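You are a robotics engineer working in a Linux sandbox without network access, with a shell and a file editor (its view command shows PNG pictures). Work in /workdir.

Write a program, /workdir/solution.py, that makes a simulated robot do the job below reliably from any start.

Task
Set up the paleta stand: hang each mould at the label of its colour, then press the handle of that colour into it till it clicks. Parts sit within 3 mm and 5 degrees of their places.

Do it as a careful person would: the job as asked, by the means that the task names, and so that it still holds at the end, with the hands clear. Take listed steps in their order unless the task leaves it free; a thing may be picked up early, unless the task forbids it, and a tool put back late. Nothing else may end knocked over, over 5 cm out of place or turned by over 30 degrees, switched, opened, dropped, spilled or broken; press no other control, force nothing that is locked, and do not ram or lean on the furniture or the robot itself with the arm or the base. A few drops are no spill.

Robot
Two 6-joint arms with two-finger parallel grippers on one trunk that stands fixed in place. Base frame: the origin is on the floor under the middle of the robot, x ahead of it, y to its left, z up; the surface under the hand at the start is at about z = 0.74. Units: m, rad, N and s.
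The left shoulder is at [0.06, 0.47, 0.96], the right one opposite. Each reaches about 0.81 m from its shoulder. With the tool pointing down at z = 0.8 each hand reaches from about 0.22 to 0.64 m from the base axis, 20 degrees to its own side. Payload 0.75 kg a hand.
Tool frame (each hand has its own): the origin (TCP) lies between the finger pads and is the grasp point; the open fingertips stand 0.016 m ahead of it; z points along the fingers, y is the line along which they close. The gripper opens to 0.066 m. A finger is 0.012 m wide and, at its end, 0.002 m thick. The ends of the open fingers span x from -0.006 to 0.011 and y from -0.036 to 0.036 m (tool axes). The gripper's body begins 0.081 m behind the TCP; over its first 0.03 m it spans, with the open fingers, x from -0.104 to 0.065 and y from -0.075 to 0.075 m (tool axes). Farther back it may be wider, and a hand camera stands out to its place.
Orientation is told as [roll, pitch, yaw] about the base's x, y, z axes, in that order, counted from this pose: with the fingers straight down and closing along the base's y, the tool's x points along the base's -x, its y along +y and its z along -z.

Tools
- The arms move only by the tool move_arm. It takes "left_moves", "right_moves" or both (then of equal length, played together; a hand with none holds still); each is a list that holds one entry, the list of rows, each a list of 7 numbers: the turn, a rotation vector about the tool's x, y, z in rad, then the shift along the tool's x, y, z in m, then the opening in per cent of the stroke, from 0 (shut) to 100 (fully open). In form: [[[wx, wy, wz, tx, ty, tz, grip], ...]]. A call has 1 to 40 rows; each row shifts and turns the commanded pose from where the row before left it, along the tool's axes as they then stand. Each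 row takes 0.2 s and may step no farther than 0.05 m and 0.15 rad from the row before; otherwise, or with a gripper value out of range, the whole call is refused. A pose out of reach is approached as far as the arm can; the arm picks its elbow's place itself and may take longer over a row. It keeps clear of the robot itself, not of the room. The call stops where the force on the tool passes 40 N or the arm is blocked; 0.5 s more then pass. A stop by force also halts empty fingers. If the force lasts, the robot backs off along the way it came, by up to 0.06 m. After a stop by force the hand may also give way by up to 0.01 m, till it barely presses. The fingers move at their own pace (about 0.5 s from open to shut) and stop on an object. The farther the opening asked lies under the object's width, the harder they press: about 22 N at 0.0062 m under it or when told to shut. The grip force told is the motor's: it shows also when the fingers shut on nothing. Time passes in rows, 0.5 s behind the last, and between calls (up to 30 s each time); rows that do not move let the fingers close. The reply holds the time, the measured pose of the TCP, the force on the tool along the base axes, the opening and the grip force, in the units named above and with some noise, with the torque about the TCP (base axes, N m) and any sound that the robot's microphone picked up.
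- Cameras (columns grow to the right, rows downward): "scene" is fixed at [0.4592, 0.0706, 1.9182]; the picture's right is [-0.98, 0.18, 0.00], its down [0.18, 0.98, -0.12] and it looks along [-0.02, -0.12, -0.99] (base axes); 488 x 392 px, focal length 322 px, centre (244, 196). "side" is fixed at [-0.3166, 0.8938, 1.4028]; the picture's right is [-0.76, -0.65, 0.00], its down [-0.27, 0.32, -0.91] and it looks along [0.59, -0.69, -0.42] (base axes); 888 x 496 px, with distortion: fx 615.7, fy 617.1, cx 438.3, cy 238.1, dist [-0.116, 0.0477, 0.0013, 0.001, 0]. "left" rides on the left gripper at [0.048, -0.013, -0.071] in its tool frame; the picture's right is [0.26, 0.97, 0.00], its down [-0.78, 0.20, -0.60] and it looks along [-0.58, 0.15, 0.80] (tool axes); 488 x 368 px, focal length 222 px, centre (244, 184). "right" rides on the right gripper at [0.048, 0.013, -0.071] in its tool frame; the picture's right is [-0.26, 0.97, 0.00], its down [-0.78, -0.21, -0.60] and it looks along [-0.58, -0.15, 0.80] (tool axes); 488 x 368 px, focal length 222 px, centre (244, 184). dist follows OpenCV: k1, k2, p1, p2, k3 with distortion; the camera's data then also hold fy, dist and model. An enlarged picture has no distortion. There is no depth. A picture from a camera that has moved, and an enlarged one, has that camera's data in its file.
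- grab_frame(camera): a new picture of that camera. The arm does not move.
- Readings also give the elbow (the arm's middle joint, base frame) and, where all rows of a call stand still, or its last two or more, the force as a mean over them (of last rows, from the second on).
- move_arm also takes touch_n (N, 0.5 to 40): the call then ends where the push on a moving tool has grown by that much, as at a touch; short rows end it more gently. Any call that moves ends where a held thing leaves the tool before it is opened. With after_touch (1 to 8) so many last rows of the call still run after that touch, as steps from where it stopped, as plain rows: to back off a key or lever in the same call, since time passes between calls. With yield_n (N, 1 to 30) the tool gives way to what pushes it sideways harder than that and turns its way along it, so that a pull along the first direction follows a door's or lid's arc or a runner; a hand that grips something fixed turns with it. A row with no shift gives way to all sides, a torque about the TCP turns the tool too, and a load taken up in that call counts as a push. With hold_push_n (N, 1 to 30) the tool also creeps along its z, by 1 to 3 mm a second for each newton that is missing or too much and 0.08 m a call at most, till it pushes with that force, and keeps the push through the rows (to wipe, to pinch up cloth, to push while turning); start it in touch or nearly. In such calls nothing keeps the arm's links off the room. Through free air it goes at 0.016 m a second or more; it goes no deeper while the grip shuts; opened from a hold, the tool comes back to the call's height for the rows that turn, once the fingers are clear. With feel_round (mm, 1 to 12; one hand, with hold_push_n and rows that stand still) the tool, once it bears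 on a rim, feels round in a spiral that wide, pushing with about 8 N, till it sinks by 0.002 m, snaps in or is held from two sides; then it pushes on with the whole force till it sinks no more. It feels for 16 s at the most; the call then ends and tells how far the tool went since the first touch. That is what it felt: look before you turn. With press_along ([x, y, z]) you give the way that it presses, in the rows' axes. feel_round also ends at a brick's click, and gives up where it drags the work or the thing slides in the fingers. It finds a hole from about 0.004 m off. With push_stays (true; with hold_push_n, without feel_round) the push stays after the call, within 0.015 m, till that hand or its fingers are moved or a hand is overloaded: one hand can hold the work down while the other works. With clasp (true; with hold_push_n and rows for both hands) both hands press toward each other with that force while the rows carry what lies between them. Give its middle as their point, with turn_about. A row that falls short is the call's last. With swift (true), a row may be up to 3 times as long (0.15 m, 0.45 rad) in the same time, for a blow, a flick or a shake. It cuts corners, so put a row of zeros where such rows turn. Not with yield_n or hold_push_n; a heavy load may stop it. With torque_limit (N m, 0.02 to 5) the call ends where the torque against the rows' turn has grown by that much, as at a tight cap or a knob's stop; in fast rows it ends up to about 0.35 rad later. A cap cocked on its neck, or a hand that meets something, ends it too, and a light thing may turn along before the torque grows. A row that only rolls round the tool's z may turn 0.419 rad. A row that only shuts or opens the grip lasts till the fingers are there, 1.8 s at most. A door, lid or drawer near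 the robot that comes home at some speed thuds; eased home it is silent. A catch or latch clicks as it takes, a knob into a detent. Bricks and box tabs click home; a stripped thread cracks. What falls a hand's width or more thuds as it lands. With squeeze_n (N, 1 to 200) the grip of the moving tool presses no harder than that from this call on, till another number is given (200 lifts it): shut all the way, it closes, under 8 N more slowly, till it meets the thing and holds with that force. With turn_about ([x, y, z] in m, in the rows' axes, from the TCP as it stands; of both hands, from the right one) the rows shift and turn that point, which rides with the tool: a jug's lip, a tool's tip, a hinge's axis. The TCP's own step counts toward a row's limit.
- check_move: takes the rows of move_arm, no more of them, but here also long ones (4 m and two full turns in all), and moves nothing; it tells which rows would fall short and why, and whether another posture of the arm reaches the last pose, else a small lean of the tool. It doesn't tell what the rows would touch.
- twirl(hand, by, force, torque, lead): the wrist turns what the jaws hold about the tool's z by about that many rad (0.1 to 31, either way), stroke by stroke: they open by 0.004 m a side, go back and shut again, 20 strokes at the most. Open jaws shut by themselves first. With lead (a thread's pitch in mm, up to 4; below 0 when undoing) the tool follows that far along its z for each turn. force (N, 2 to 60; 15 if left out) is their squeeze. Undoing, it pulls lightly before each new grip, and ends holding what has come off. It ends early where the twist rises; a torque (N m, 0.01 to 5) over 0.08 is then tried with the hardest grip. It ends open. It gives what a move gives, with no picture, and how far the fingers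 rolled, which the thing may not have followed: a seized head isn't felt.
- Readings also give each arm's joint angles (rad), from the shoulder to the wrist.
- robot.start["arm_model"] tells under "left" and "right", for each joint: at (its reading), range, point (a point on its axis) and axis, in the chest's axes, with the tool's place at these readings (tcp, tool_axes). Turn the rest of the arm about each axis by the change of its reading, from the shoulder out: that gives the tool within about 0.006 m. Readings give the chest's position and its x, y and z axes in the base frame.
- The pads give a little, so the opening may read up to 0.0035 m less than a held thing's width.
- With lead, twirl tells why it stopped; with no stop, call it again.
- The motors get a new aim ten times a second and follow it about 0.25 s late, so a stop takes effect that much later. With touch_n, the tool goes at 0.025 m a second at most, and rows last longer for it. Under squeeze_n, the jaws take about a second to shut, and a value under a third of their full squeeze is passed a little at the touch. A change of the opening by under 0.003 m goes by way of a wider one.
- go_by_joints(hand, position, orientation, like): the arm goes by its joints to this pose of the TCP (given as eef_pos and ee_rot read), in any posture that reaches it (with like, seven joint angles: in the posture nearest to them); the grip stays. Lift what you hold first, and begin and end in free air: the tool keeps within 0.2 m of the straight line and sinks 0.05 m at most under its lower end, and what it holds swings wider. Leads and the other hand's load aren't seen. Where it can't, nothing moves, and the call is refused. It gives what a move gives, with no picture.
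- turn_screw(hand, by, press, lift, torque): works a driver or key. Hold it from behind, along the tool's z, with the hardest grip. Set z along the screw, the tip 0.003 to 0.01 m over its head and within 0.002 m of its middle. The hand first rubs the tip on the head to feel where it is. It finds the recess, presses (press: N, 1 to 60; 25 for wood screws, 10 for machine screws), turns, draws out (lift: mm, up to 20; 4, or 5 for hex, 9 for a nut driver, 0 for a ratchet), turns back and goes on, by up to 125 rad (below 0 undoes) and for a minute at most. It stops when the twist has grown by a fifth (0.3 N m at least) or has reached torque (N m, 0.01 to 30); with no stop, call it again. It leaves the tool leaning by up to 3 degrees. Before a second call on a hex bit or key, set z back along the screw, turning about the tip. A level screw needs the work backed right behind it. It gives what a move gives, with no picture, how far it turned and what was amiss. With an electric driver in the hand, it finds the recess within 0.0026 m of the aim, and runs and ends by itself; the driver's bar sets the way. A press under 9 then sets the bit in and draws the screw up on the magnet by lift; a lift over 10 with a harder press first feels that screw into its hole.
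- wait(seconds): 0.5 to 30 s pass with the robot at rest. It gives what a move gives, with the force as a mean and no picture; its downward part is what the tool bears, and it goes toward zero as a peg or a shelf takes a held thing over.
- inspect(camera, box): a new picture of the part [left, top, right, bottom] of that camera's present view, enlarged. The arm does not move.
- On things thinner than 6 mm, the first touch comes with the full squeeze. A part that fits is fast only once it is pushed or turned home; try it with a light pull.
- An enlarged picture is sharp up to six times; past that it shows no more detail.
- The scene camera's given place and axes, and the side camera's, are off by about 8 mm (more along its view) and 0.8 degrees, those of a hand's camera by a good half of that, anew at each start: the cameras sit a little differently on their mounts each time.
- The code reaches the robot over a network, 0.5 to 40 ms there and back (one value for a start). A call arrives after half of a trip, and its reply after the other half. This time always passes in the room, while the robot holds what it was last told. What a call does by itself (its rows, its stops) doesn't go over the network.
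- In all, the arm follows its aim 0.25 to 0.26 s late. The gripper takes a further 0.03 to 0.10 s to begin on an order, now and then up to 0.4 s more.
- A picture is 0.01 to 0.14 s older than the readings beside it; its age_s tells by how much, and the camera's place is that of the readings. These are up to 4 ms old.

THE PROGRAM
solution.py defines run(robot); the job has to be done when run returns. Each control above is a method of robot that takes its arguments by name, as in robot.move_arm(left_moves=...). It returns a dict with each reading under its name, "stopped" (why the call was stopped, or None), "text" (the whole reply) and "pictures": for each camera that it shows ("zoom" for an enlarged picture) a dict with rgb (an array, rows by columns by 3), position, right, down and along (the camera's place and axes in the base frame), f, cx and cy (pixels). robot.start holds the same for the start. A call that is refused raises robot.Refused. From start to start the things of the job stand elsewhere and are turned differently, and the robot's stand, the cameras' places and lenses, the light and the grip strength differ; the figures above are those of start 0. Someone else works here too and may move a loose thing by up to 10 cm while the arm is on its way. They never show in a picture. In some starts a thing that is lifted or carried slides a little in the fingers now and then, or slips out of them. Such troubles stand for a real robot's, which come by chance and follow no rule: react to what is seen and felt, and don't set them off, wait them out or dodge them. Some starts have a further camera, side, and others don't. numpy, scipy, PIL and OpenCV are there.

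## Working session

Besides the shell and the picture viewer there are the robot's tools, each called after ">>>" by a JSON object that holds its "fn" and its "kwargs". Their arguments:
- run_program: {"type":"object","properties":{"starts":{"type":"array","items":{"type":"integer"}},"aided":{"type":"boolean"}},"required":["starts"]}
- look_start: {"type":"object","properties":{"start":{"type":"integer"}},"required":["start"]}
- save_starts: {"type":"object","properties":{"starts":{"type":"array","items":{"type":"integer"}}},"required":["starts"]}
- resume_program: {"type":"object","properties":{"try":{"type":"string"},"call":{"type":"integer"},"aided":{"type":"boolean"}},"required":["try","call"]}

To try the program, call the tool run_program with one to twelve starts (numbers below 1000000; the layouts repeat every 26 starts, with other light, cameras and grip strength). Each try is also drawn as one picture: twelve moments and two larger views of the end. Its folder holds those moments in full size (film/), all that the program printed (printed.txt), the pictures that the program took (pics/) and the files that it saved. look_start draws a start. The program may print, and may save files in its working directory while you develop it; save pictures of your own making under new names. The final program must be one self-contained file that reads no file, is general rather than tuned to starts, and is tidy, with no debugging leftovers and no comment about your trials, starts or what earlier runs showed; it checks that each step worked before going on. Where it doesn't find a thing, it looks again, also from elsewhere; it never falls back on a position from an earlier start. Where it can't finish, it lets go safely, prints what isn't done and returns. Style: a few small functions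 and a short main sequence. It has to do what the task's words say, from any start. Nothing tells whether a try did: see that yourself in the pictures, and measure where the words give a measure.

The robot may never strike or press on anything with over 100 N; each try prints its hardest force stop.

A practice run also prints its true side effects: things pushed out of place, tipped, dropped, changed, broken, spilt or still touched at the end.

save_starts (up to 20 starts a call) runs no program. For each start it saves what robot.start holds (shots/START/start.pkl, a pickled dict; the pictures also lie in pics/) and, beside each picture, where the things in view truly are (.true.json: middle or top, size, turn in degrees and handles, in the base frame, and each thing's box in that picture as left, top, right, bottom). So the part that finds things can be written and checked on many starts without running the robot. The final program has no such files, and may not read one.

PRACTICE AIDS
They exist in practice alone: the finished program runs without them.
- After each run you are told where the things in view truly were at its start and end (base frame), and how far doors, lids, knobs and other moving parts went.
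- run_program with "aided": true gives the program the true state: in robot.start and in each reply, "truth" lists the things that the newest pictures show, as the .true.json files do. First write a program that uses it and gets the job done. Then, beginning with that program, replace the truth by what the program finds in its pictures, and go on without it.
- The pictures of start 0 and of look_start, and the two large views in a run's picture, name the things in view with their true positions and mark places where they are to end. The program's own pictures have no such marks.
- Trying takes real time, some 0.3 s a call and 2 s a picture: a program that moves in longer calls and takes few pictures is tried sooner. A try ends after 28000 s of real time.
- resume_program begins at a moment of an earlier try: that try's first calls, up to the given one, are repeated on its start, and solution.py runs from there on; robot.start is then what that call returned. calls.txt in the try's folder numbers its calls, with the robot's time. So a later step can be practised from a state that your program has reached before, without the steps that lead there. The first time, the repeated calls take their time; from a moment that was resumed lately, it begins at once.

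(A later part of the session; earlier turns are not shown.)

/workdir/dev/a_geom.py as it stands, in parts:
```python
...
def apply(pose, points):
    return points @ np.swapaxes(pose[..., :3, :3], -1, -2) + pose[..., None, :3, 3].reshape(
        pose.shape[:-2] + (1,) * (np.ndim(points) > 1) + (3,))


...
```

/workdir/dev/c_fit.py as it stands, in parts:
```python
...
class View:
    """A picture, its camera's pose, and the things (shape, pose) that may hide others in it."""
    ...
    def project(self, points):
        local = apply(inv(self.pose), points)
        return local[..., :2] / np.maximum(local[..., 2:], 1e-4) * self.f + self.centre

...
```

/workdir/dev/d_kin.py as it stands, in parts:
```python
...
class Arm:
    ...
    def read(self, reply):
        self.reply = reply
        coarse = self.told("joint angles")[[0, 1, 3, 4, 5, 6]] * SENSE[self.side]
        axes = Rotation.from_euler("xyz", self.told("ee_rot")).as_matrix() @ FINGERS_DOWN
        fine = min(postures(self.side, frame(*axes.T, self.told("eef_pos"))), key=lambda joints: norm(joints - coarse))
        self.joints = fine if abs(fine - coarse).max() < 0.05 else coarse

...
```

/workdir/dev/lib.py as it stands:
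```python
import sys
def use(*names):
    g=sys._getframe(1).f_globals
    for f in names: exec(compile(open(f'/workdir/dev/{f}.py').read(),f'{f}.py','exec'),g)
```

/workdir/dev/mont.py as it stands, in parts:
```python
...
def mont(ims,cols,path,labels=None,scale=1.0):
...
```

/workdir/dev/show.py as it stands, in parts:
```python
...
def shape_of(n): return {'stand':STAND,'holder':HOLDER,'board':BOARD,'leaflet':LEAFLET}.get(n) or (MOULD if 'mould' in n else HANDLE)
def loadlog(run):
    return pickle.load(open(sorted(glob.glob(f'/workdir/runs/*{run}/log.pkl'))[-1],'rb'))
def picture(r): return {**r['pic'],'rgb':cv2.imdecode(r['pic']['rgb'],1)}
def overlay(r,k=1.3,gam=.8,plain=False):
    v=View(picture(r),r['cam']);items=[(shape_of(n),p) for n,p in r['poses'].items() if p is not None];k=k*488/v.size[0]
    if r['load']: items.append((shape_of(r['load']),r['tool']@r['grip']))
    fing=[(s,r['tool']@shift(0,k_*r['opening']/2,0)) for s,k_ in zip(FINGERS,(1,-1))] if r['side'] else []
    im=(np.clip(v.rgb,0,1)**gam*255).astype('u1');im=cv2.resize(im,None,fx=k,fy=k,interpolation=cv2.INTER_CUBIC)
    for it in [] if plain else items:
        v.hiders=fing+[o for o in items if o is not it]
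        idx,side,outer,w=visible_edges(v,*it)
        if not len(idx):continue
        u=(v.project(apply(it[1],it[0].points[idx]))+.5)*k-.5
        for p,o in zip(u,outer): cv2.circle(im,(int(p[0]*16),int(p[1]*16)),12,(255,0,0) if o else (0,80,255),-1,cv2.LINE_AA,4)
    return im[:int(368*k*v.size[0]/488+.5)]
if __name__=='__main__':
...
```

```bash
cd /workdir/dev; cat > lg.sh <<'EOF'
#!/bin/bash
# lg.sh run from to [nomv]
f=$(ls -d /workdir/runs/*$1)/log.txt
awk -v a=$2 -v b=$3 '/^L[0-9]+ /{n=substr($1,2)+0} n>=a && n<=b' $f | { if [ -n "$4" ]; then grep -v "^     mv"; else cat; fi; } | sed -E 's/ +/ /g; s/\[ /[/g; s/ \]/]/g; s/-0\. /0 /g; s/\. / /g; s/\.\]/]/g; s/ 0\.[0-9]s$//; s/the force on the tool passed its limit/F/' | cut -c1-${W:-190}
EOF
chmod +x lg.sh; ./lg.sh 021_start1 30 36; echo; ./lg.sh 021_start2 39 50
```

```text
L30 l t139 d [0 0 0 0.1 0.3 -0.5] st:38/40 bo:26/41 load:64/64 d[0.4 -0.3 0.1 0 0.1 0] E[-5 1 1] tilt 84/84 rel[1 1 1]
 mv l 24 err [0.2 0.2 0.1 0.7 1.7 1.1] q F [-5.1 9 2.7] o55.0
L31 l t140 d [0 0 0 0 0 0] st:24/26 bo:15/29 load:64/64 d[0.3 -0.2 0.2 0 0 0] E[-6 2 0] tilt 84/85 rel[0 2 -0]
 mv l 11 err [0.1 -0.1 0.2 0.7 0.5 0.4] q F [-5.2 10.5 3] o55.0
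## let_go
 mv l 40 err [-0.1 0.2 -0.1 -0.5 1.4 0.6] q F [-1 2.3 -5.8] o63.0
L32 l t144 d [0 -0.1 0 0.3 -0.1 -0.2] st:47/58 bo:14/37 ym:64/64 E[-5 1 -1] tilt 82/84
## pick ym r-2 w56 p45^ [334.1 120.5 752.4]
 mv l 582 err [0.4 -0.5 0.1 -0.5 0.6 1.2] q [0.72, -1.0, 2.05, -0.0, 2.0, 0.02] F [2.4 0.9 5.1] o63.0
 mv r 148 err [-24.1 2.5 -138.4 -144.2 -640.9 252.8] q [-0.42, -0.77, 1.98, -0.42, 1.55, 0.37] F [4.9 0.3 3.8] o66.0 stops so far: 1, the hardest at 40 N stopped in row 8 (right hand): F at 
!! the right arm was stopped: stopped in row 8 (right hand): F at 40 N (the readings are from after the stop); the commanded pose is now the measured one
## recover
 mv r 152 err [-0.2 -0.8 -0.7 -4.4 2.6 3.5] q [-0.75, -1.02, 2.04, 0.01, 2.01, -0.04] F [3.1 -0.7 4] o66.0 stops so far: 1, the hardest at 40 N
L33 SURVEY le:122/122 st:374/437 ho:239/283 bo:314/320 gm:96/97 pm:76/96 ym:100/132 wm:92/94 gh:70/70 ph:124/125 yh:114/130 wh:71/71
## pick ym r-2 w56 p29^ [332.2 120.6 754.1]
 mv r 606 err [0.1 -0.7 -1 6.2 -1.8 6.9] q [0.83, 0.42, 1.86, -1.61, -0.54, 1.26] F [-6 -7 1.3] o66.0 stops so far: 1, the hardest at 40 N
L34 r t163 d [0.1 0.6 -0.1 -0.6 -1.5 0.4] st:88/94 bo:92/109 gm:73/104 pm:19/25 ym:62/62 E[-7 2 1] tilt 83/84
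 mv r 110 err [0.1 -0.4 -0.7 8 0.1 6.4] q [0.91, 0.75, 1.67, -1.29, -0.5, 0.95] F [-4.1 -8.2 4.6] o66.0 stops so far: 1, the hardest at 40 N
L35 r t165 d [0 0 -0.1 0.3 0 -0.2] st:22/28 bo:28/38 wm:96/101 ym:113/115 E[-7 2 1] tilt 83/84
 mv r 23 err [0.5 -0.5 -0.7 8.8 0.1 7.2] q F [-3.3 -6.8 4.8] o66.0 stops so far: 1, the hardest at 40 N
 mv r 7 err [0.3 -0.5 -0.1 2.2 2.2 4.5] q F [0.7 1.4 2.5] o66.0 stops so far: 1, the hardest at 40 N
 mv r 5 err [0.1 -0.1 -0.3 1 1.1 -0.1] q F [0.4 0.7 2.2] o66.0 stops so far: 1, the hardest at 40 N
L36 r t168 d [0 -0.1 0 -0.1 -0.6 0.2] st:17/20 bo:20/22 wm:75/85 ym:97/101 E[-8 0 1] tilt 83/84
 mv r 16 err [-0.4 -0.1 -0.1 2 -0.4 -0.9] q F [-2.3 -5.4 3.4] o66.0 stops so far: 1, the hardest at 40 N
 mv r 3 err [-0.2 0 0.1 1.1 0.3 1.7] q F [6.7 8 -7.7] o66.0 stops so far: 1, the hardest at 40 N
 mv r 2 err [0 0.1 0.2 -0.4 -0.4 0.4] q F [-0.4 0.2 2.6] o66.0 stops so far: 1, the hardest at 40 N

L39 l t152 d [0 0 0 0 0 0] st:24/24 load:84/86 d[0.2 0 0 0 0 0.1] E[3 2 1] tilt 84/84 rel[1 0 0]
 mv l 24 err [0.2 -0.1 0.2 -0.1 -1.7 0.9] q F [1.9 -3.6 2.9] o54.9 head pan, tilt: [0.068, 1.103]
L40 l t153 d [0 0 0 0 0 0] load:84/86 d[0.1 0 0 -0.1 0 0.1] E[3 2 2] tilt 84/84 rel[2 -1 1]
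 mv l 11 err [-0.2 0 0 -1.8 -0.3 0.3] q F [1.1 -4.4 2.9] o54.9 head pan, tilt: [0.068, 1.103]
## let_go
 mv l 41 err [0 -0.1 -0.4 -1.3 0.3 1.4] q F [6.9 -11.4 -4] o62.8 head pan, tilt: [0.068, 1.103]
L41 l t156 d [0 0 0 0 0 -0.1] st:30/30 wm:87/87 E[2 3 1] tilt 84/84
## pick wm r-2 w56 p29^ [314.5 -25.4 753.9]
 mv l 664 err [0.4 -0.5 -0.2 -1.4 -2 1.4] q [0.68, -1.01, 2.05, 0.0, 2.0, -0.01] F [2.8 0.5 5.5] o62.8 head pan, tilt: [0.068, 1.103]
 mv r 114 err [-7.6 19.9 -111.5 -99.6 -408.6 301.9] q [-0.46, -0.99, 1.97, -0.13, 1.51, 0.15] F [2.2 11.6 -2.8] o66.1 head pan, tilt: [0.068, 1.103] stops so far: 1, the hardest at 41 N stop
!! the right arm was stopped: stopped in row 10 (right hand): F at 41 N (the readings are from after the stop); the commanded pose is now the measured one
## recover
 mv r 11 err [-20.5 -21.8 2 69.5 -53.2 52.4] q F [-4.5 3.8 -1.9] o66.1 head pan, tilt: [0.068, 1.103] stops so far: 2, the hardest at 41 N stopped in row 3 (right hand): F at 40 N (the readi
## pick wm r-2 w56 p29^ [314.5 -25.4 753.9]
 mv r 17 err [-5.7 18.6 -112.7 -93.6 -411.2 302.7] q F [1.9 13.2 4.7] o66.1 head pan, tilt: [0.068, 1.103] stops so far: 3, the hardest at 41 N stopped in row 3 (right hand): F at 40 N (the 
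!! the right arm was stopped: stopped in row 3 (right hand): F at 40 N (the readings are from after the stop); the commanded pose is now the measured one
## recover
 mv r 118 err [-1 -0.2 -0.8 -2.4 -1 1.6] q [-0.7, -1.01, 2.05, -0.01, 2.0, 0.01] F [2.8 -1 3.9] o66.1 head pan, tilt: [0.068, 1.103] stops so far: 3, the hardest at 41 N
L42 SURVEY le:127/136 st:328/333 ho:150/185 bo:254/305 gm:82/107 pm:92/106 ym:88/108 wm:91/95 gh:115/126 ph:71/82 yh:85/90 wh:88/92
## pick wm r-2 w56 p29^ [313.7 -25.4 753.7]
 mv r 464 err [-0.7 0 -1.1 5.7 -10.3 -3.6] q [0.73, 0.07, 2.52, -1.1, -0.58, 0.65] F [0.8 0.6 4] o66.1 head pan, tilt: [0.068, 1.103] stops so far: 3, the hardest at 41 N
L43 r t182 d [0.5 1.4 1 -10 -0.8 -0.8] st:231/268 gm:40/60 pm:54/57 ym:63/69 yh:15/20 wm:111/116 E[0 3 1] tilt 84/84
 mv r 106 err [-0.6 0.2 -0.6 4.7 -10.6 -2.4] q [0.83, 0.51, 2.35, -0.66, -0.72, 0.22] F [-2.5 -5 5.2] o66.1 head pan, tilt: [0.068, 1.103] stops so far: 3, the hardest at 41 N
L44 r t183 d [-0.1 0.5 0.3 -5.1 1.7 -3.3] st:83/102 gm:39/61 pm:38/41 wm:67/102 [wm 0/0 m-2] E[0 3 1] tilt 84/84 2.1s
 mv r 25 err [-0.6 0.1 -0.8 4.8 -10.2 -4.3] q F [-3.1 -5.1 4.9] o66.1 head pan, tilt: [0.068, 1.103] stops so far: 3, the hardest at 41 N
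 mv r 6 err [-0.6 -0.1 -0.7 4.6 -4.8 -2] q F [-1.6 -2.6 -6.6] o66.1 head pan, tilt: [0.068, 1.103] stops so far: 3, the hardest at 41 N
 mv r 5 err [0.1 -0.4 0 2.6 -1.2 1] q F [-0.8 -0.9 -4.8] o66.1 head pan, tilt: [0.068, 1.103] stops so far: 3, the hardest at 41 N
L45 r t188 d [0 0 0 0.1 -0.9 -0.3] st:70/83 gm:31/54 pm:27/30 ym:1/21 wm:60/102 [wm 0/0 m-2] E[-1 1 1] tilt 84/84 1.6s
 mv r 2 err [0.3 0 -0.4 2.8 -0.7 1.4] q F [-2.8 -5 5.8] o66.1 head pan, tilt: [0.068, 1.103] stops so far: 3, the hardest at 41 N
 mv r 1 err [0.2 0.1 -0.3 2.6 -0.6 0.5] q F [-2.9 -4.9 7.3] o66.1 head pan, tilt: [0.068, 1.103] stops so far: 3, the hardest at 41 N
 mv r 8 err [-0.8 0.5 -0.5 -0.6 -5.6 -4.8] q F [2.5 0.1 2.5] o66.1 head pan, tilt: [0.068, 1.103] stops so far: 3, the hardest at 41 N
L46 r t192 d [0 0 0.1 -0.2 -0.4 -0.2] st:70/85 gm:35/52 pm:33/37 wm:58/102 [wm 0/0 m-9] E[-2 -1 1] tilt 84/84 1.6s
 mv r 4 err [-0.4 -0.1 -0.1 1.2 -3.6 -3] q F [-0.5 -1.9 -4.7] o66.1 head pan, tilt: [0.068, 1.103] stops so far: 3, the hardest at 41 N
 mv r 5 err [0.2 0.1 -0.2 1.7 -1 0.8] q F [-2.2 -2.8 -6.4] o66.1 head pan, tilt: [0.068, 1.103] stops so far: 3, the hardest at 41 N
 mv r 1 err [0.3 0 -0.3 2.8 -0.7 1.5] q F [-1 -1.6 -5.5] o66.1 head pan, tilt: [0.068, 1.103] stops so far: 3, the hardest at 41 N
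L47 r t196 d [0 0 0 0.2 0.1 0] st:71/86 gm:43/55 pm:31/33 ym:1/20 wm:63/102 [wm 0/0 m-38] E[-2 -1 1] tilt 84/84 1.5s
 mv r 16 err [0 -0.1 -0.4 3.2 -2.5 -0.9] q F [-3.3 -5.4 4] o66.1 head pan, tilt: [0.068, 1.103] stops so far: 3, the hardest at 41 N
 mv r 1 err [-0.2 0.1 -0.7 2.3 -1.9 -1.1] q F [-1.1 -1 -6.8] o66.1 head pan, tilt: [0.068, 1.103] stops so far: 3, the hardest at 41 N
 mv r 2 err [-0.1 0 -0.3 2.5 -0.5 0.7] q F [0 -1.4 -5.9] o66.1 head pan, tilt: [0.068, 1.103] stops so far: 3, the hardest at 41 N
L48 r t199 d [0 0 0 0 0 0] st:55/72 gm:37/38 pm:30/31 wm:47/102 [wm 30/70 m-2] E[-11 -8 1] tilt 84/84 1.6s
 mv r 3 err [0.2 0.1 -0.3 0.5 -2 0.4] q F [2.2 1.6 3.4] o66.1 head pan, tilt: [0.068, 1.103] stops so far: 3, the hardest at 41 N
 mv r 1 err [0 0.2 -0.2 0.5 -1.4 -0.6] q F [-4.1 -5.2 5] o66.1 head pan, tilt: [0.068, 1.103] stops so far: 3, the hardest at 41 N
 mv r 1 err [-0.2 0 0 1.2 -1.1 -1.3] q F [-4 -4.2 3] o66.1 head pan, tilt: [0.068, 1.103] stops so far: 3, the hardest at 41 N
L49 r t203 d [0 0 0 0 0 0] st:52/70 gm:35/36 pm:28/29 wm:44/102 [wm -] E[-11 -8 1] tilt 84/84 1.7s
!! the fingers missed the white mould
## recover
 mv r 42 err [-0.2 0 -1.1 8.1 -3.9 -0.9] q F [2.7 4.2 -7.7] o65.0 head pan, tilt: [0.068, 1.103] stops so far: 3, the hardest at 41 N
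 mv r 562 err [-0.3 0.1 -0.5 0 -0.9 0.3] q [-0.69, -1.0, 2.05, -0.01, 2.0, 0.01] F [-1.9 3.7 -5.5] o65.0 head pan, tilt: [0.068, 1.103] stops so far: 3, the hardest at 41 N
L50 SURVEY le:125/134 st:326/333 ho:154/185 bo:252/305 gm:83/107 pm:93/106 ym:89/107 wm:2/95 [wm 124/130 m116] gh:114/125 ph:69/82 yh:86/90 wh:88/93
## peek
 mv r 606 err [-0.3 0.3 -1 6.8 -8.4 -4.1] q [0.96, 0.78, 1.1, 0.3, 1.33, 1.11] F [-6.8 -9.5 0.8] o65.0 head pan, tilt: [0.068, 1.103] stops so far: 3, the hardest at 41 N
```

```bash
cd /workdir/dev; python3 show.py 021_start1 31 32 33 35 36 37
```

```text
(no output)
```

View /workdir/tmp/a.png

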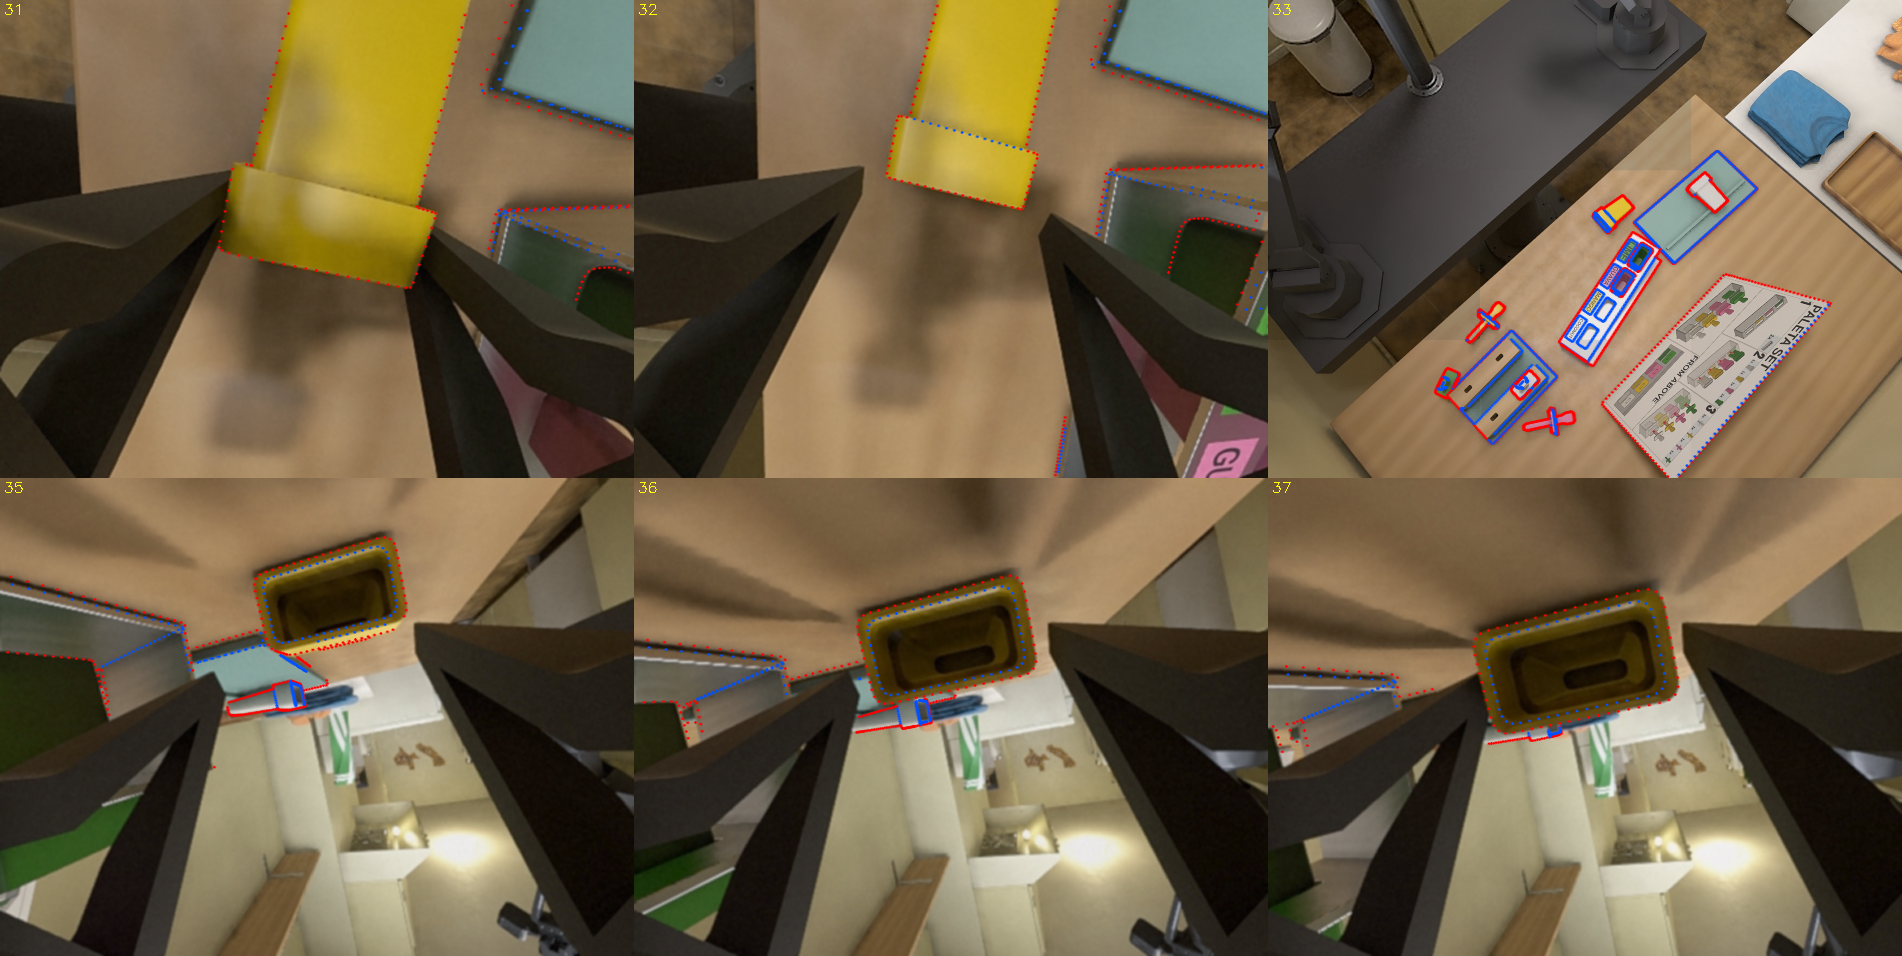

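```bash
cd /workdir/dev; sed -i "s/ 0\\\\.\[0-9\]s\$\/\/;/ 0\\\\.[0-9]s\$\/\/; s\/head pan, tilt: [^]]*]\/\/; s\/stops so far: [0-9]*, the hardest at [0-9]* N\/\/;/" lg.sh; cat lg.sh | tail -1; grep -h "stopped in row" ../runs/021_start[13]/log.txt | grep mv | sed -E 's/ +/ /g;s/stops so far.*stopped in/ /' | cut -c1-150; ./lg.sh 021_start1 58 77 | cut -c1-170
```

```text
awk -v a=$2 -v b=$3 '/^L[0-9]+ /{n=substr($1,2)+0} n>=a && n<=b' $f | { if [ -n "$4" ]; then grep -v "^     mv"; else cat; fi; } | sed -E 's/ +/ /g; s/\[ /[/g; s/ \]/]/g; s/-0\. /0 /g; s/\. / /g; s/\.\]/]/g; s/ 0\.[0-9]s$//; s/head pan, tilt: [^]]*]//; s/stops so far: [0-9]*, the hardest at [0-9]* N//; s/the force on the tool passed its limit/F/' | cut -c1-${W:-190}
 mv r 148 err [ -24.1 2.5 -138.4 -144.2 -640.9 252.8] q [-0.42, -0.77, 1.98, -0.42, 1.55, 0.37] F [4.9 0.3 3.8] o66.0   row 8 (right hand): the force 
 mv r 391 err [ -88.1 4.5 69. 148.1 -118.6 122.3] q [-0.3, -1.04, 2.25, -0.85, 0.69, -0.83] F [-8.6 3.2 -3.9] o35.0   row 24 (right hand): the force o
 mv r 9 err [ -7.7 -71.5 -21.6 -94.4 -224.6 336. ] q F [-1.4 3.8 -2. ] o46.7   row 2 (right hand): the force on the tool passed its limit at 56 N (the
 mv r 1 err [ 1.6 -3.9 0.5 11.3 1.5 32.4] q F [6.6 5.8 1.8] o54.8   row 3 (right hand): the force on the tool passed its limit at 40 N (the readings a
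 mv r 27 err [ -17.1 -23.2 -22.6 -220.4 -484. 273.5] q F [2.9 0.3 1.8] o65.9   row 4 (right hand): the force on the tool passed its limit at 40 N (the
 mv r 42 err [ 5.2 4.2 -10.2 -421.2 -191.6 222.3] q F [-0.5 4.2 1.6] o22.9   row 6 (right hand): the force on the tool passed its limit at 40 N (the r
 mv r 143 err [ -15.2 -1.7 14.5 -337.5 -54.9 286.6] q [-0.19, -0.59, 1.82, 0.03, 1.81, 0.5] F [4.8 0.7 3.5] o65.9   row 9 (right hand): the force on t
L58 r t250 d [0 0 0 0 0 0] st:25/25 gm:5/33 load:82/114 d[-1.2 -29.1 0.5 2.3 0 2.8] E[-8 -4 19] tilt 109/84 rel[-1 -4 18]
## hang
 mv r 269 err [0.1 -0.6 -0.4 2.2 -1.9 5.4] q [0.88, 0.1, 1.99, 1.76, -0.58, 1.79] F [6.8 6.7 -2.9] o55.2 
L59 r t257 d [0.3 0.2 -0.1 0.3 1.1 -0.6] ho:17/31 ym:24/24 st:138/142 load:91/100 d[3.2 22.5 1 -0.7 0.3 -1.2] E[-6 0 -0] tilt 24/27 rel[0 0 -1]
 mv r 99 err [0.2 -0.5 -0.4 4.1 -3.9 6.5] q [0.75, 0.4, 1.64, 2.54, -0.65, 1.0] F [-6.4 -6.9 -0.9] o55.2 
L60 r t259 d [-0.4 0 0.1 -1 1.4 0] ho:20/22 pm:24/29 ph:87/101 yh:49/55 st:134/135 load:86/101 d[-0.5 2.1 -0.1 -0.3 0 -0.4] E[-8 1 -0] tilt 2/4 rel[-1 0 -1]
 mv r 2 err [0.1 -0.6 -0.4 4.2 -3.4 7.1] q F [-7 -7 -1.3] o55.2 
 mv r 5 err [0.1 0 -0.7 2.4 -3.3 2.8] q F [0.6 0 2.6] o55.2 
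 mv r 3 err [-0.1 -0.3 -0.4 1.4 -1.6 0.6] q F [1.4 1.7 3.5] o55.2 
L61 r t261 d [0 0.1 0 0.2 0.3 -0.4] pm:26/36 ph:99/111 yh:47/53 st:120/121 load:92/101 d[-0.3 0.2 0 0 0 -0.1] E[-8 1 1] tilt 1/3 rel[-1 1 0]
 mv r 45 err [-0.2 0.2 0 0.3 1.1 -0.6] q F [-0.1 -0.2 3.4] o55.2 
L62 r t263 d [0 0 -0.1 -0.1 -0.3 0] pm:15/20 ym:26/41 ph:54/59 st:93/97 load:89/100 d[0.3 0.3 0.1 0 0 0.1] E[-7 1 -0] tilt 0/2 rel[-1 0 -1]
 mv r 25 err [0 0.2 0.1 -1.1 0.9 1.2] q F [0.8 0.1 3.6] o55.2 
## let_go
 mv r 42 err [0.1 -0.1 -0.3 0.7 -0.8 2.8] q F [7.5 6 -4.2] o63.0 
L63 r t266 d [0.1 0 0.1 0.3 -0.1 0] st:144/144 pm:29/40 ym:51/76 ph:60/66 yh:38/43 wm:65/86 [wm -] E[-4 1 1] tilt 1/0 1.8s
## pick gh r-1 w24 p45^ [367.6 -424.2 799.3]
 mv r 321 err [0.3 -0.8 -1.1 2.7 -0.6 4.7] q [-0.16, -0.41, 2.76, -1.68, -0.38, -1.78] F [7.9 -0.8 -1.6] o33.1 
L64 r t278 d [-0.1 0.2 -0.2 -1.9 0.3 -0.7] ho:79/120 wh:29/34 gh:42/50 E[-7 1 3] tilt 0/5
 mv r 33 err [0.1 -0.5 -0.6 1.8 1.1 1.3] q [-0.16, -0.24, 2.8, -1.16, -0.41, -2.35] F [0.4 0.1 4] o33.1 
L65 r t280 d [0 0 0 0 0 -0.1] ho:73/118 ym:15/21 yh:34/38 gh:35/52 [gh 49/60 m39] E[-9 1 1] tilt 6/5 4.1s
!! the green handle is not where it was
## recover
 mv r 42 err [0 -0.9 -0.7 0.8 0.5 3.5] q [-0.26, -0.5, 2.84, -1.73, -0.45, -1.81] F [8 -0.1 -1.6] o33.1 
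 mv r 391 err [-88.1 4.5 69 148.1 -118.6 122.3] q [-0.3, -1.04, 2.25, -0.85, 0.69, -0.83] F [-8.6 3.2 -3.9] o35.0  stopped in row 24 (right hand): F at 44 N (the readings
## peek
 mv r 9 err [-7.7 -71.5 -21.6 -94.4 -224.6 336] q F [-1.4 3.8 -2] o46.7  stopped in row 2 (right hand): F at 56 N (the readings are from after the stop); the commanded po
!! the right arm was stopped: stopped in row 2 (right hand): F at 56 N (the readings are from after the stop); the commanded pose is now the measured one
## recover
 mv r 219 err [-0.5 -1.1 0 0.2 0.6 3.2] q [-0.71, -1.01, 2.04, 0.01, 2.0, -0.01] F [-3.5 1 1.3] o65.8 
L66 SURVEY le:122/122 st:336/367 ho:239/283 bo:318/320 gm:92/96 pm:75/96 ym:58/102 [ym -] wm:58/103 [wm 56/85 m14] gh:56/56 ph:125/126 yh:115/130 wh:71/71
## pick ph r-7 w14 p105v> [577.4 -328.5 756.5]
 mv r 541 err [-0.2 -0.6 0.3 1.5 0.3 10.9] q [0.23, 0.69, 0.92, 0.04, 1.53, -0.72] F [2.1 -0.2 3.7] o23.0 
L67 r t306 d [0 -0.4 -0.2 1.2 -1.6 -0.2] st:29/36 ho:62/66 wh:28/39 ph:116/117 E[-8 0 -1] tilt 106/105
 mv r 122 err [0 -0.3 0.1 2.6 -0.1 8.7] q [0.23, 0.8, 1.12, 0.04, 1.22, -0.73] F [2.1 -0.5 3] o23.0 
L68 r t307 d [0 0.7 0.1 0.3 -0.2 0.9] ho:48/51 ph:84/87 E[-8 0 -1] tilt 106/105
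 mv r 26 err [-0.1 -0.2 0.1 2.2 -0.3 7.3] q F [2.3 0.1 3.7] o23.0 
 mv r 5 err [-0.1 -0.2 0.1 0.2 -0.1 2.3] q F [2 0.2 3.2] o23.0 
L69 r t309 d [0 0 0 -0.2 0.7 -0.7] ho:22/32 ph:66/70 E[-8 0 -1] tilt 106/105
 mv r 17 err [0.2 0.1 0.1 -1 0.6 0.5] q F [0.5 0.9 3.9] o23.0 
L70 r t310 d [0 0 0 0.1 0.1 -0] ho:16/27 ph:58/61 E[-8 0 -1] tilt 106/105
 mv r 41 err [0 -0.5 -0.1 2.3 0.6 5.8] q F [2.3 1 -5.5] o13.1 
L71 r t313 d [0 0 0 0 0 0] ho:33/45 load:41/41 d[0.2 -2.6 0.7 -0.1 -0.3 -0.5] E[-7 0 -1] tilt 103/103 rel[-1 -1 -2]
## lay_down
 mv r 275 err [-27.1 -31.9 -10.3 230.3 -36.3 60.8] q [-0.22, 0.37, 1.84, -1.16, 0.02, 0.25] F [1.3 -1.5 -2.1] o12.9 
!! the right arm fell short
## recover
L72 SURVEY le:122/122 st:335/367 ho:241/283 bo:316/320 gm:92/96 pm:75/96 ym:60/102 [ym -] wm:59/103 [wm 55/85 m13] gh:56/56 yh:119/130 wh:71/71
## lay_down
 mv r 153 err [-0.2 -0.1 0 -0.3 -0.3 -2.5] q [-0.44, 0.34, 1.91, 0.6, 0.8, -1.65] F [0.8 0.2 2.4] o12.9 
L73 r t324 d [0 0 0 0 0 0] ho:29/59 load:36/40 d[-0.3 0.1 -0.1 0.1 -0.1 0.5] E[-6 2 -1] tilt 78/78 rel[0 2 -1]
 mv r 58 err [0 0 -0.2 -3.2 0.7 -0.2] q F [1.4 -0.6 3.3] o12.9 
L74 r t325 d [0 0 0 0 0 0] load:39/40 d[0.1 0 -0.1 0.3 0 0.1] E[-6 3 -0] tilt 78/78 rel[0 3 -1]
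 mv r 23 err [0.1 0.1 0 -0.9 0.5 -0.4] q F [-6 2.5 3.4] o12.9 
L75 r t326 d [0 0 0 0 0 0] load:38/40 d[-0.2 0.3 0 0.3 0.1 -0.1] E[-7 4 -0] tilt 78/78 rel[0 3 -1]
 mv r 10 err [0 0.3 0 0.1 -0.5 -0.2] q F [-7.6 2.8 3.9] o12.9 
## let_go
 mv r 39 err [-0.3 0.1 0.1 -1.1 1.2 -0.9] q F [7.4 -2.4 -6.4] o20.9 
L76 r t329 d [0 0 0 0 0 0] ph:21/62 [ph 30/66 m-2] 2.2s
!! the pink handle is not where it was
## recover
 mv r 40 err [0.1 0.2 -0.2 -2.1 0.6 -1.1] q F [6.5 -2.9 -6.1] o20.9 
 mv r 461 err [-0.3 -0.4 0 1.9 0.9 0.4] q [-0.66, -1.0, 2.05, -0.0, 2.0, 0.04] F [1.7 -3.2 4.7] o20.9 
L77 SURVEY le:122/122 st:336/367 ho:239/283 bo:318/320 gm:92/96 pm:75/96 ym:62/102 wm:58/103 [wm 56/85 m14] gh:56/56 [ph 132/135 m125] yh:114/130 wh:71/71
## pick yh r-1 w24 p82^ [315.4 -285.6 760.1]
 mv r 422 err [0.2 0.1 0 -0.5 -3.2 -1.1] q [0.96, 0.28, 1.75, -0.24, 1.38, 2.49] F [-5.7 -6.5 0.6] o32.9 
```

```bash
cd /workdir/dev; python3 show.py 021_start2 43 44 45 47 48 49
```

```text
(no output)
```

View /workdir/tmp/a.png

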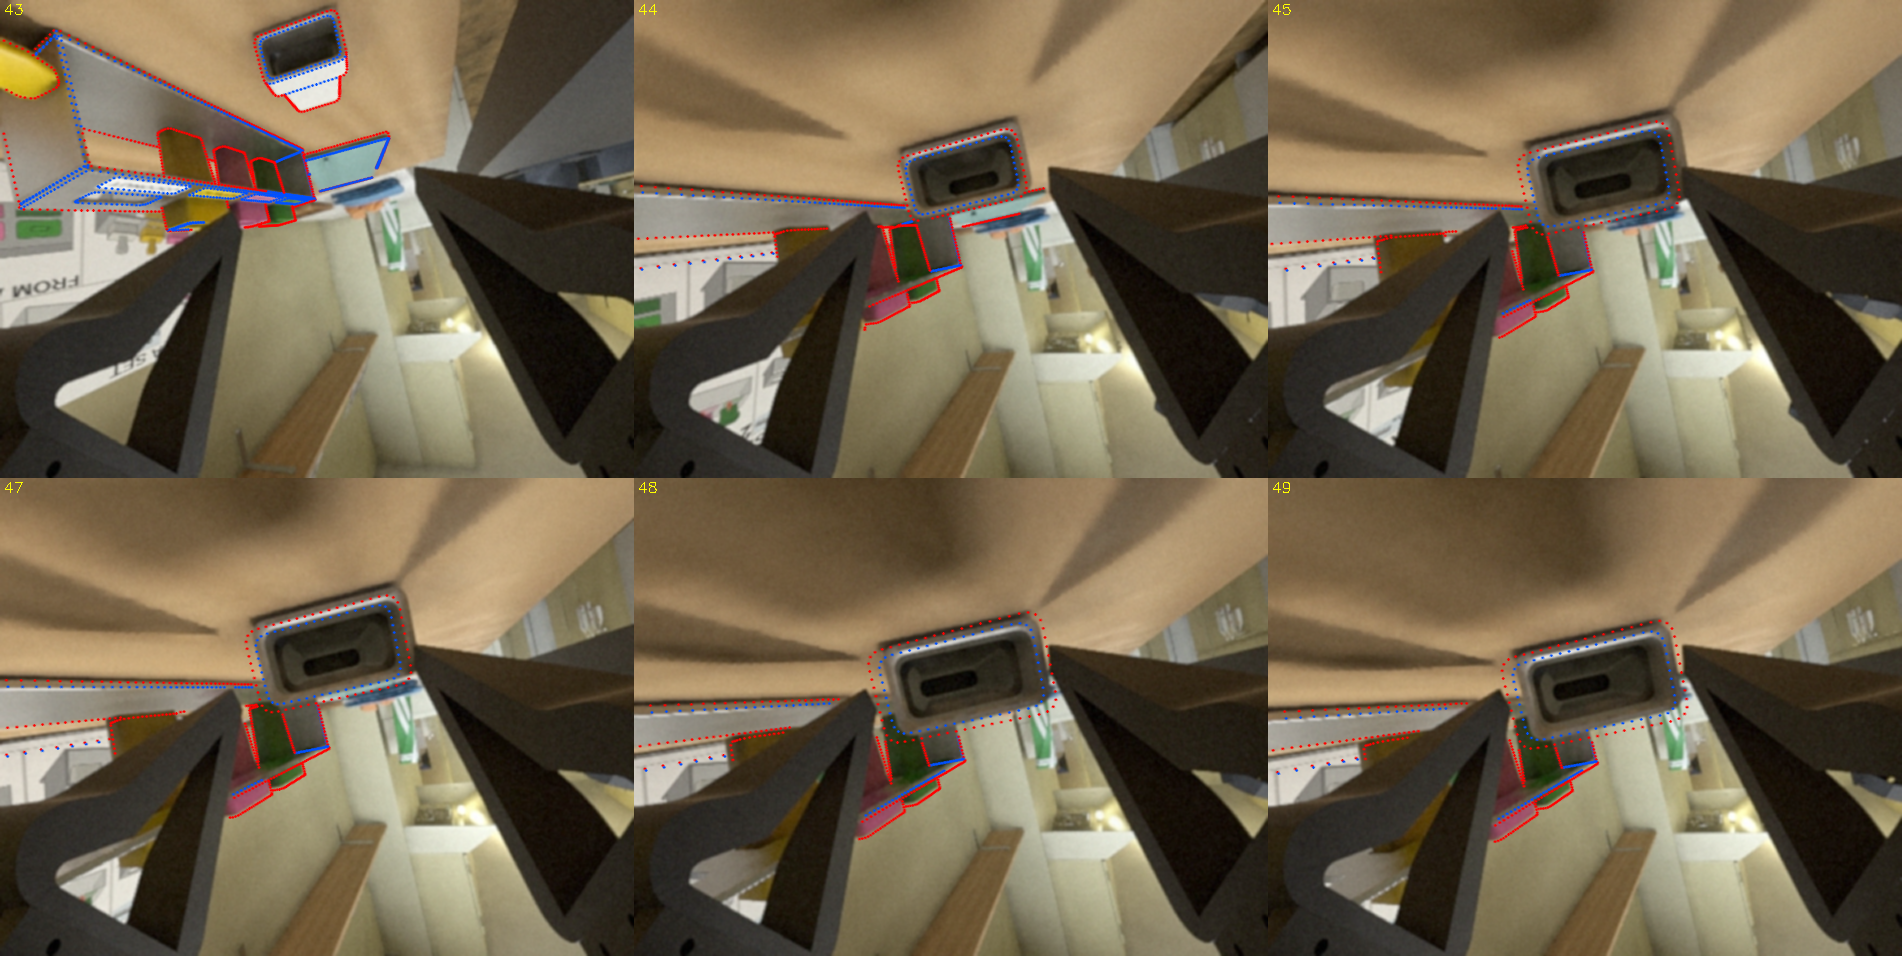

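```bash
cd /workdir/dev; cat > crop.py <<'EOF'
from show import *
# crop.py run:idx:name ...   plain and overlay crops round a thing
ims=[];names=[]
for a in sys.argv[1:]:
    run,i,n=a.split(':');r=loadlog(run)[int(i)];v=View(picture(r),r['cam'])
    name=[k for k in r['poses'] if n in (''.join(w[0] for w in k.split()),k[:2])][0]
    P=r['tool']@r['grip'] if r['load']==name else r['poses'][name]
    u=v.project(apply(P,shape_of(name).corners));c=(u.min(0)+u.max(0))/2;h=min(max((u.max(0)-u.min(0)).max()*.7,30),180);k=230/h
    for plain in (True,False):
        im=overlay(r,k*v.size[0]/488,plain=plain);im=cv2.copyMakeBorder(im,500,500,500,500,0);x,y=(c*k+500).astype(int);ims.append(im[y-180:y+180,x-230:x+230]);names.append(a)
mont(ims,4,'/workdir/tmp/a.png',names)
EOF
sed -i 's/return im\[:int(368\*k\*v.size\[0\]\/488+.5)\]/return im[:int(368*k*v.size[0]\/488+.5)] if __name__=="__main__" else im/' show.py; python3 crop.py 021_start2:45:wm 021_start1:37:ym 021_start1:58:wm 021_start1:63:wm 021_start1:65:gh 021_start1:76:ph
```

```text
Traceback (most recent call last):
  File "/workdir/dev/crop.py", line 8, in <module>
    u=v.project(apply(P,shape_of(name).corners));c=(u.min(0)+u.max(0))/2;h=min(max((u.max(0)-u.min(0)).max()*.7,30),180);k=230/h
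                ~~~~~^^^^^^^^^^^^^^^^^^^^^^^^^^
  File "a_geom.py", line 40, in apply
    return points @ np.swapaxes(pose[..., :3, :3], -1, -2) + pose[..., None, :3, 3].reshape(
                                ~~~~^^^^^^^^^^^^^
TypeError: 'NoneType' object is not subscriptable
```

View /workdir/tmp/a.png

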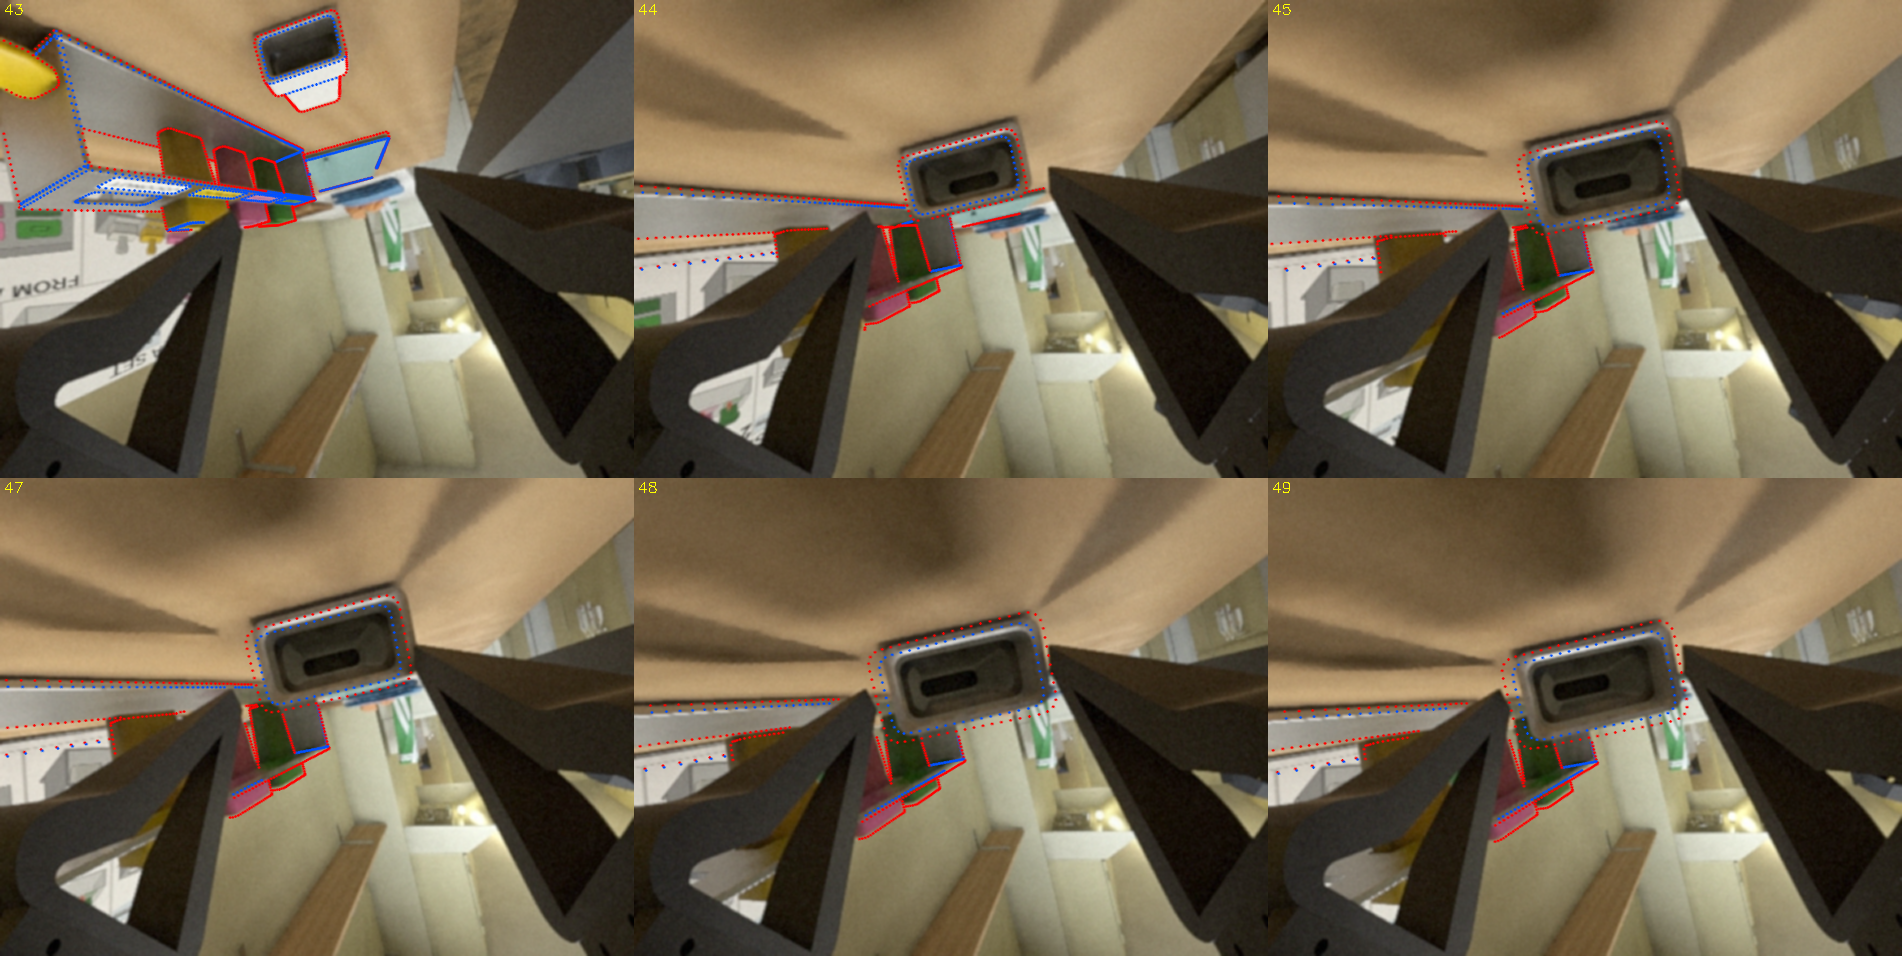

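```bash
cd /workdir/dev; python3 - <<'EOF'
s=open('crop.py').read()
s=s.replace("r=loadlog(run)[int(i)];","L=loadlog(run);r=L[int(i)];").replace("else r['poses'][name]\n","else r['poses'][name]\n    if P is None:\n        q=L[int(i)-1];P=q['tool']@q['grip'] if q['load']==name else q['poses'][name];r['poses'][name]=P\n")
open('crop.py','w').write(s)
EOF
python3 crop.py 021_start2:45:wm 021_start1:37:ym 021_start1:58:wm 021_start1:63:wm 021_start1:65:gh 021_start1:76:ph && echo ok
```

```text
ok
```

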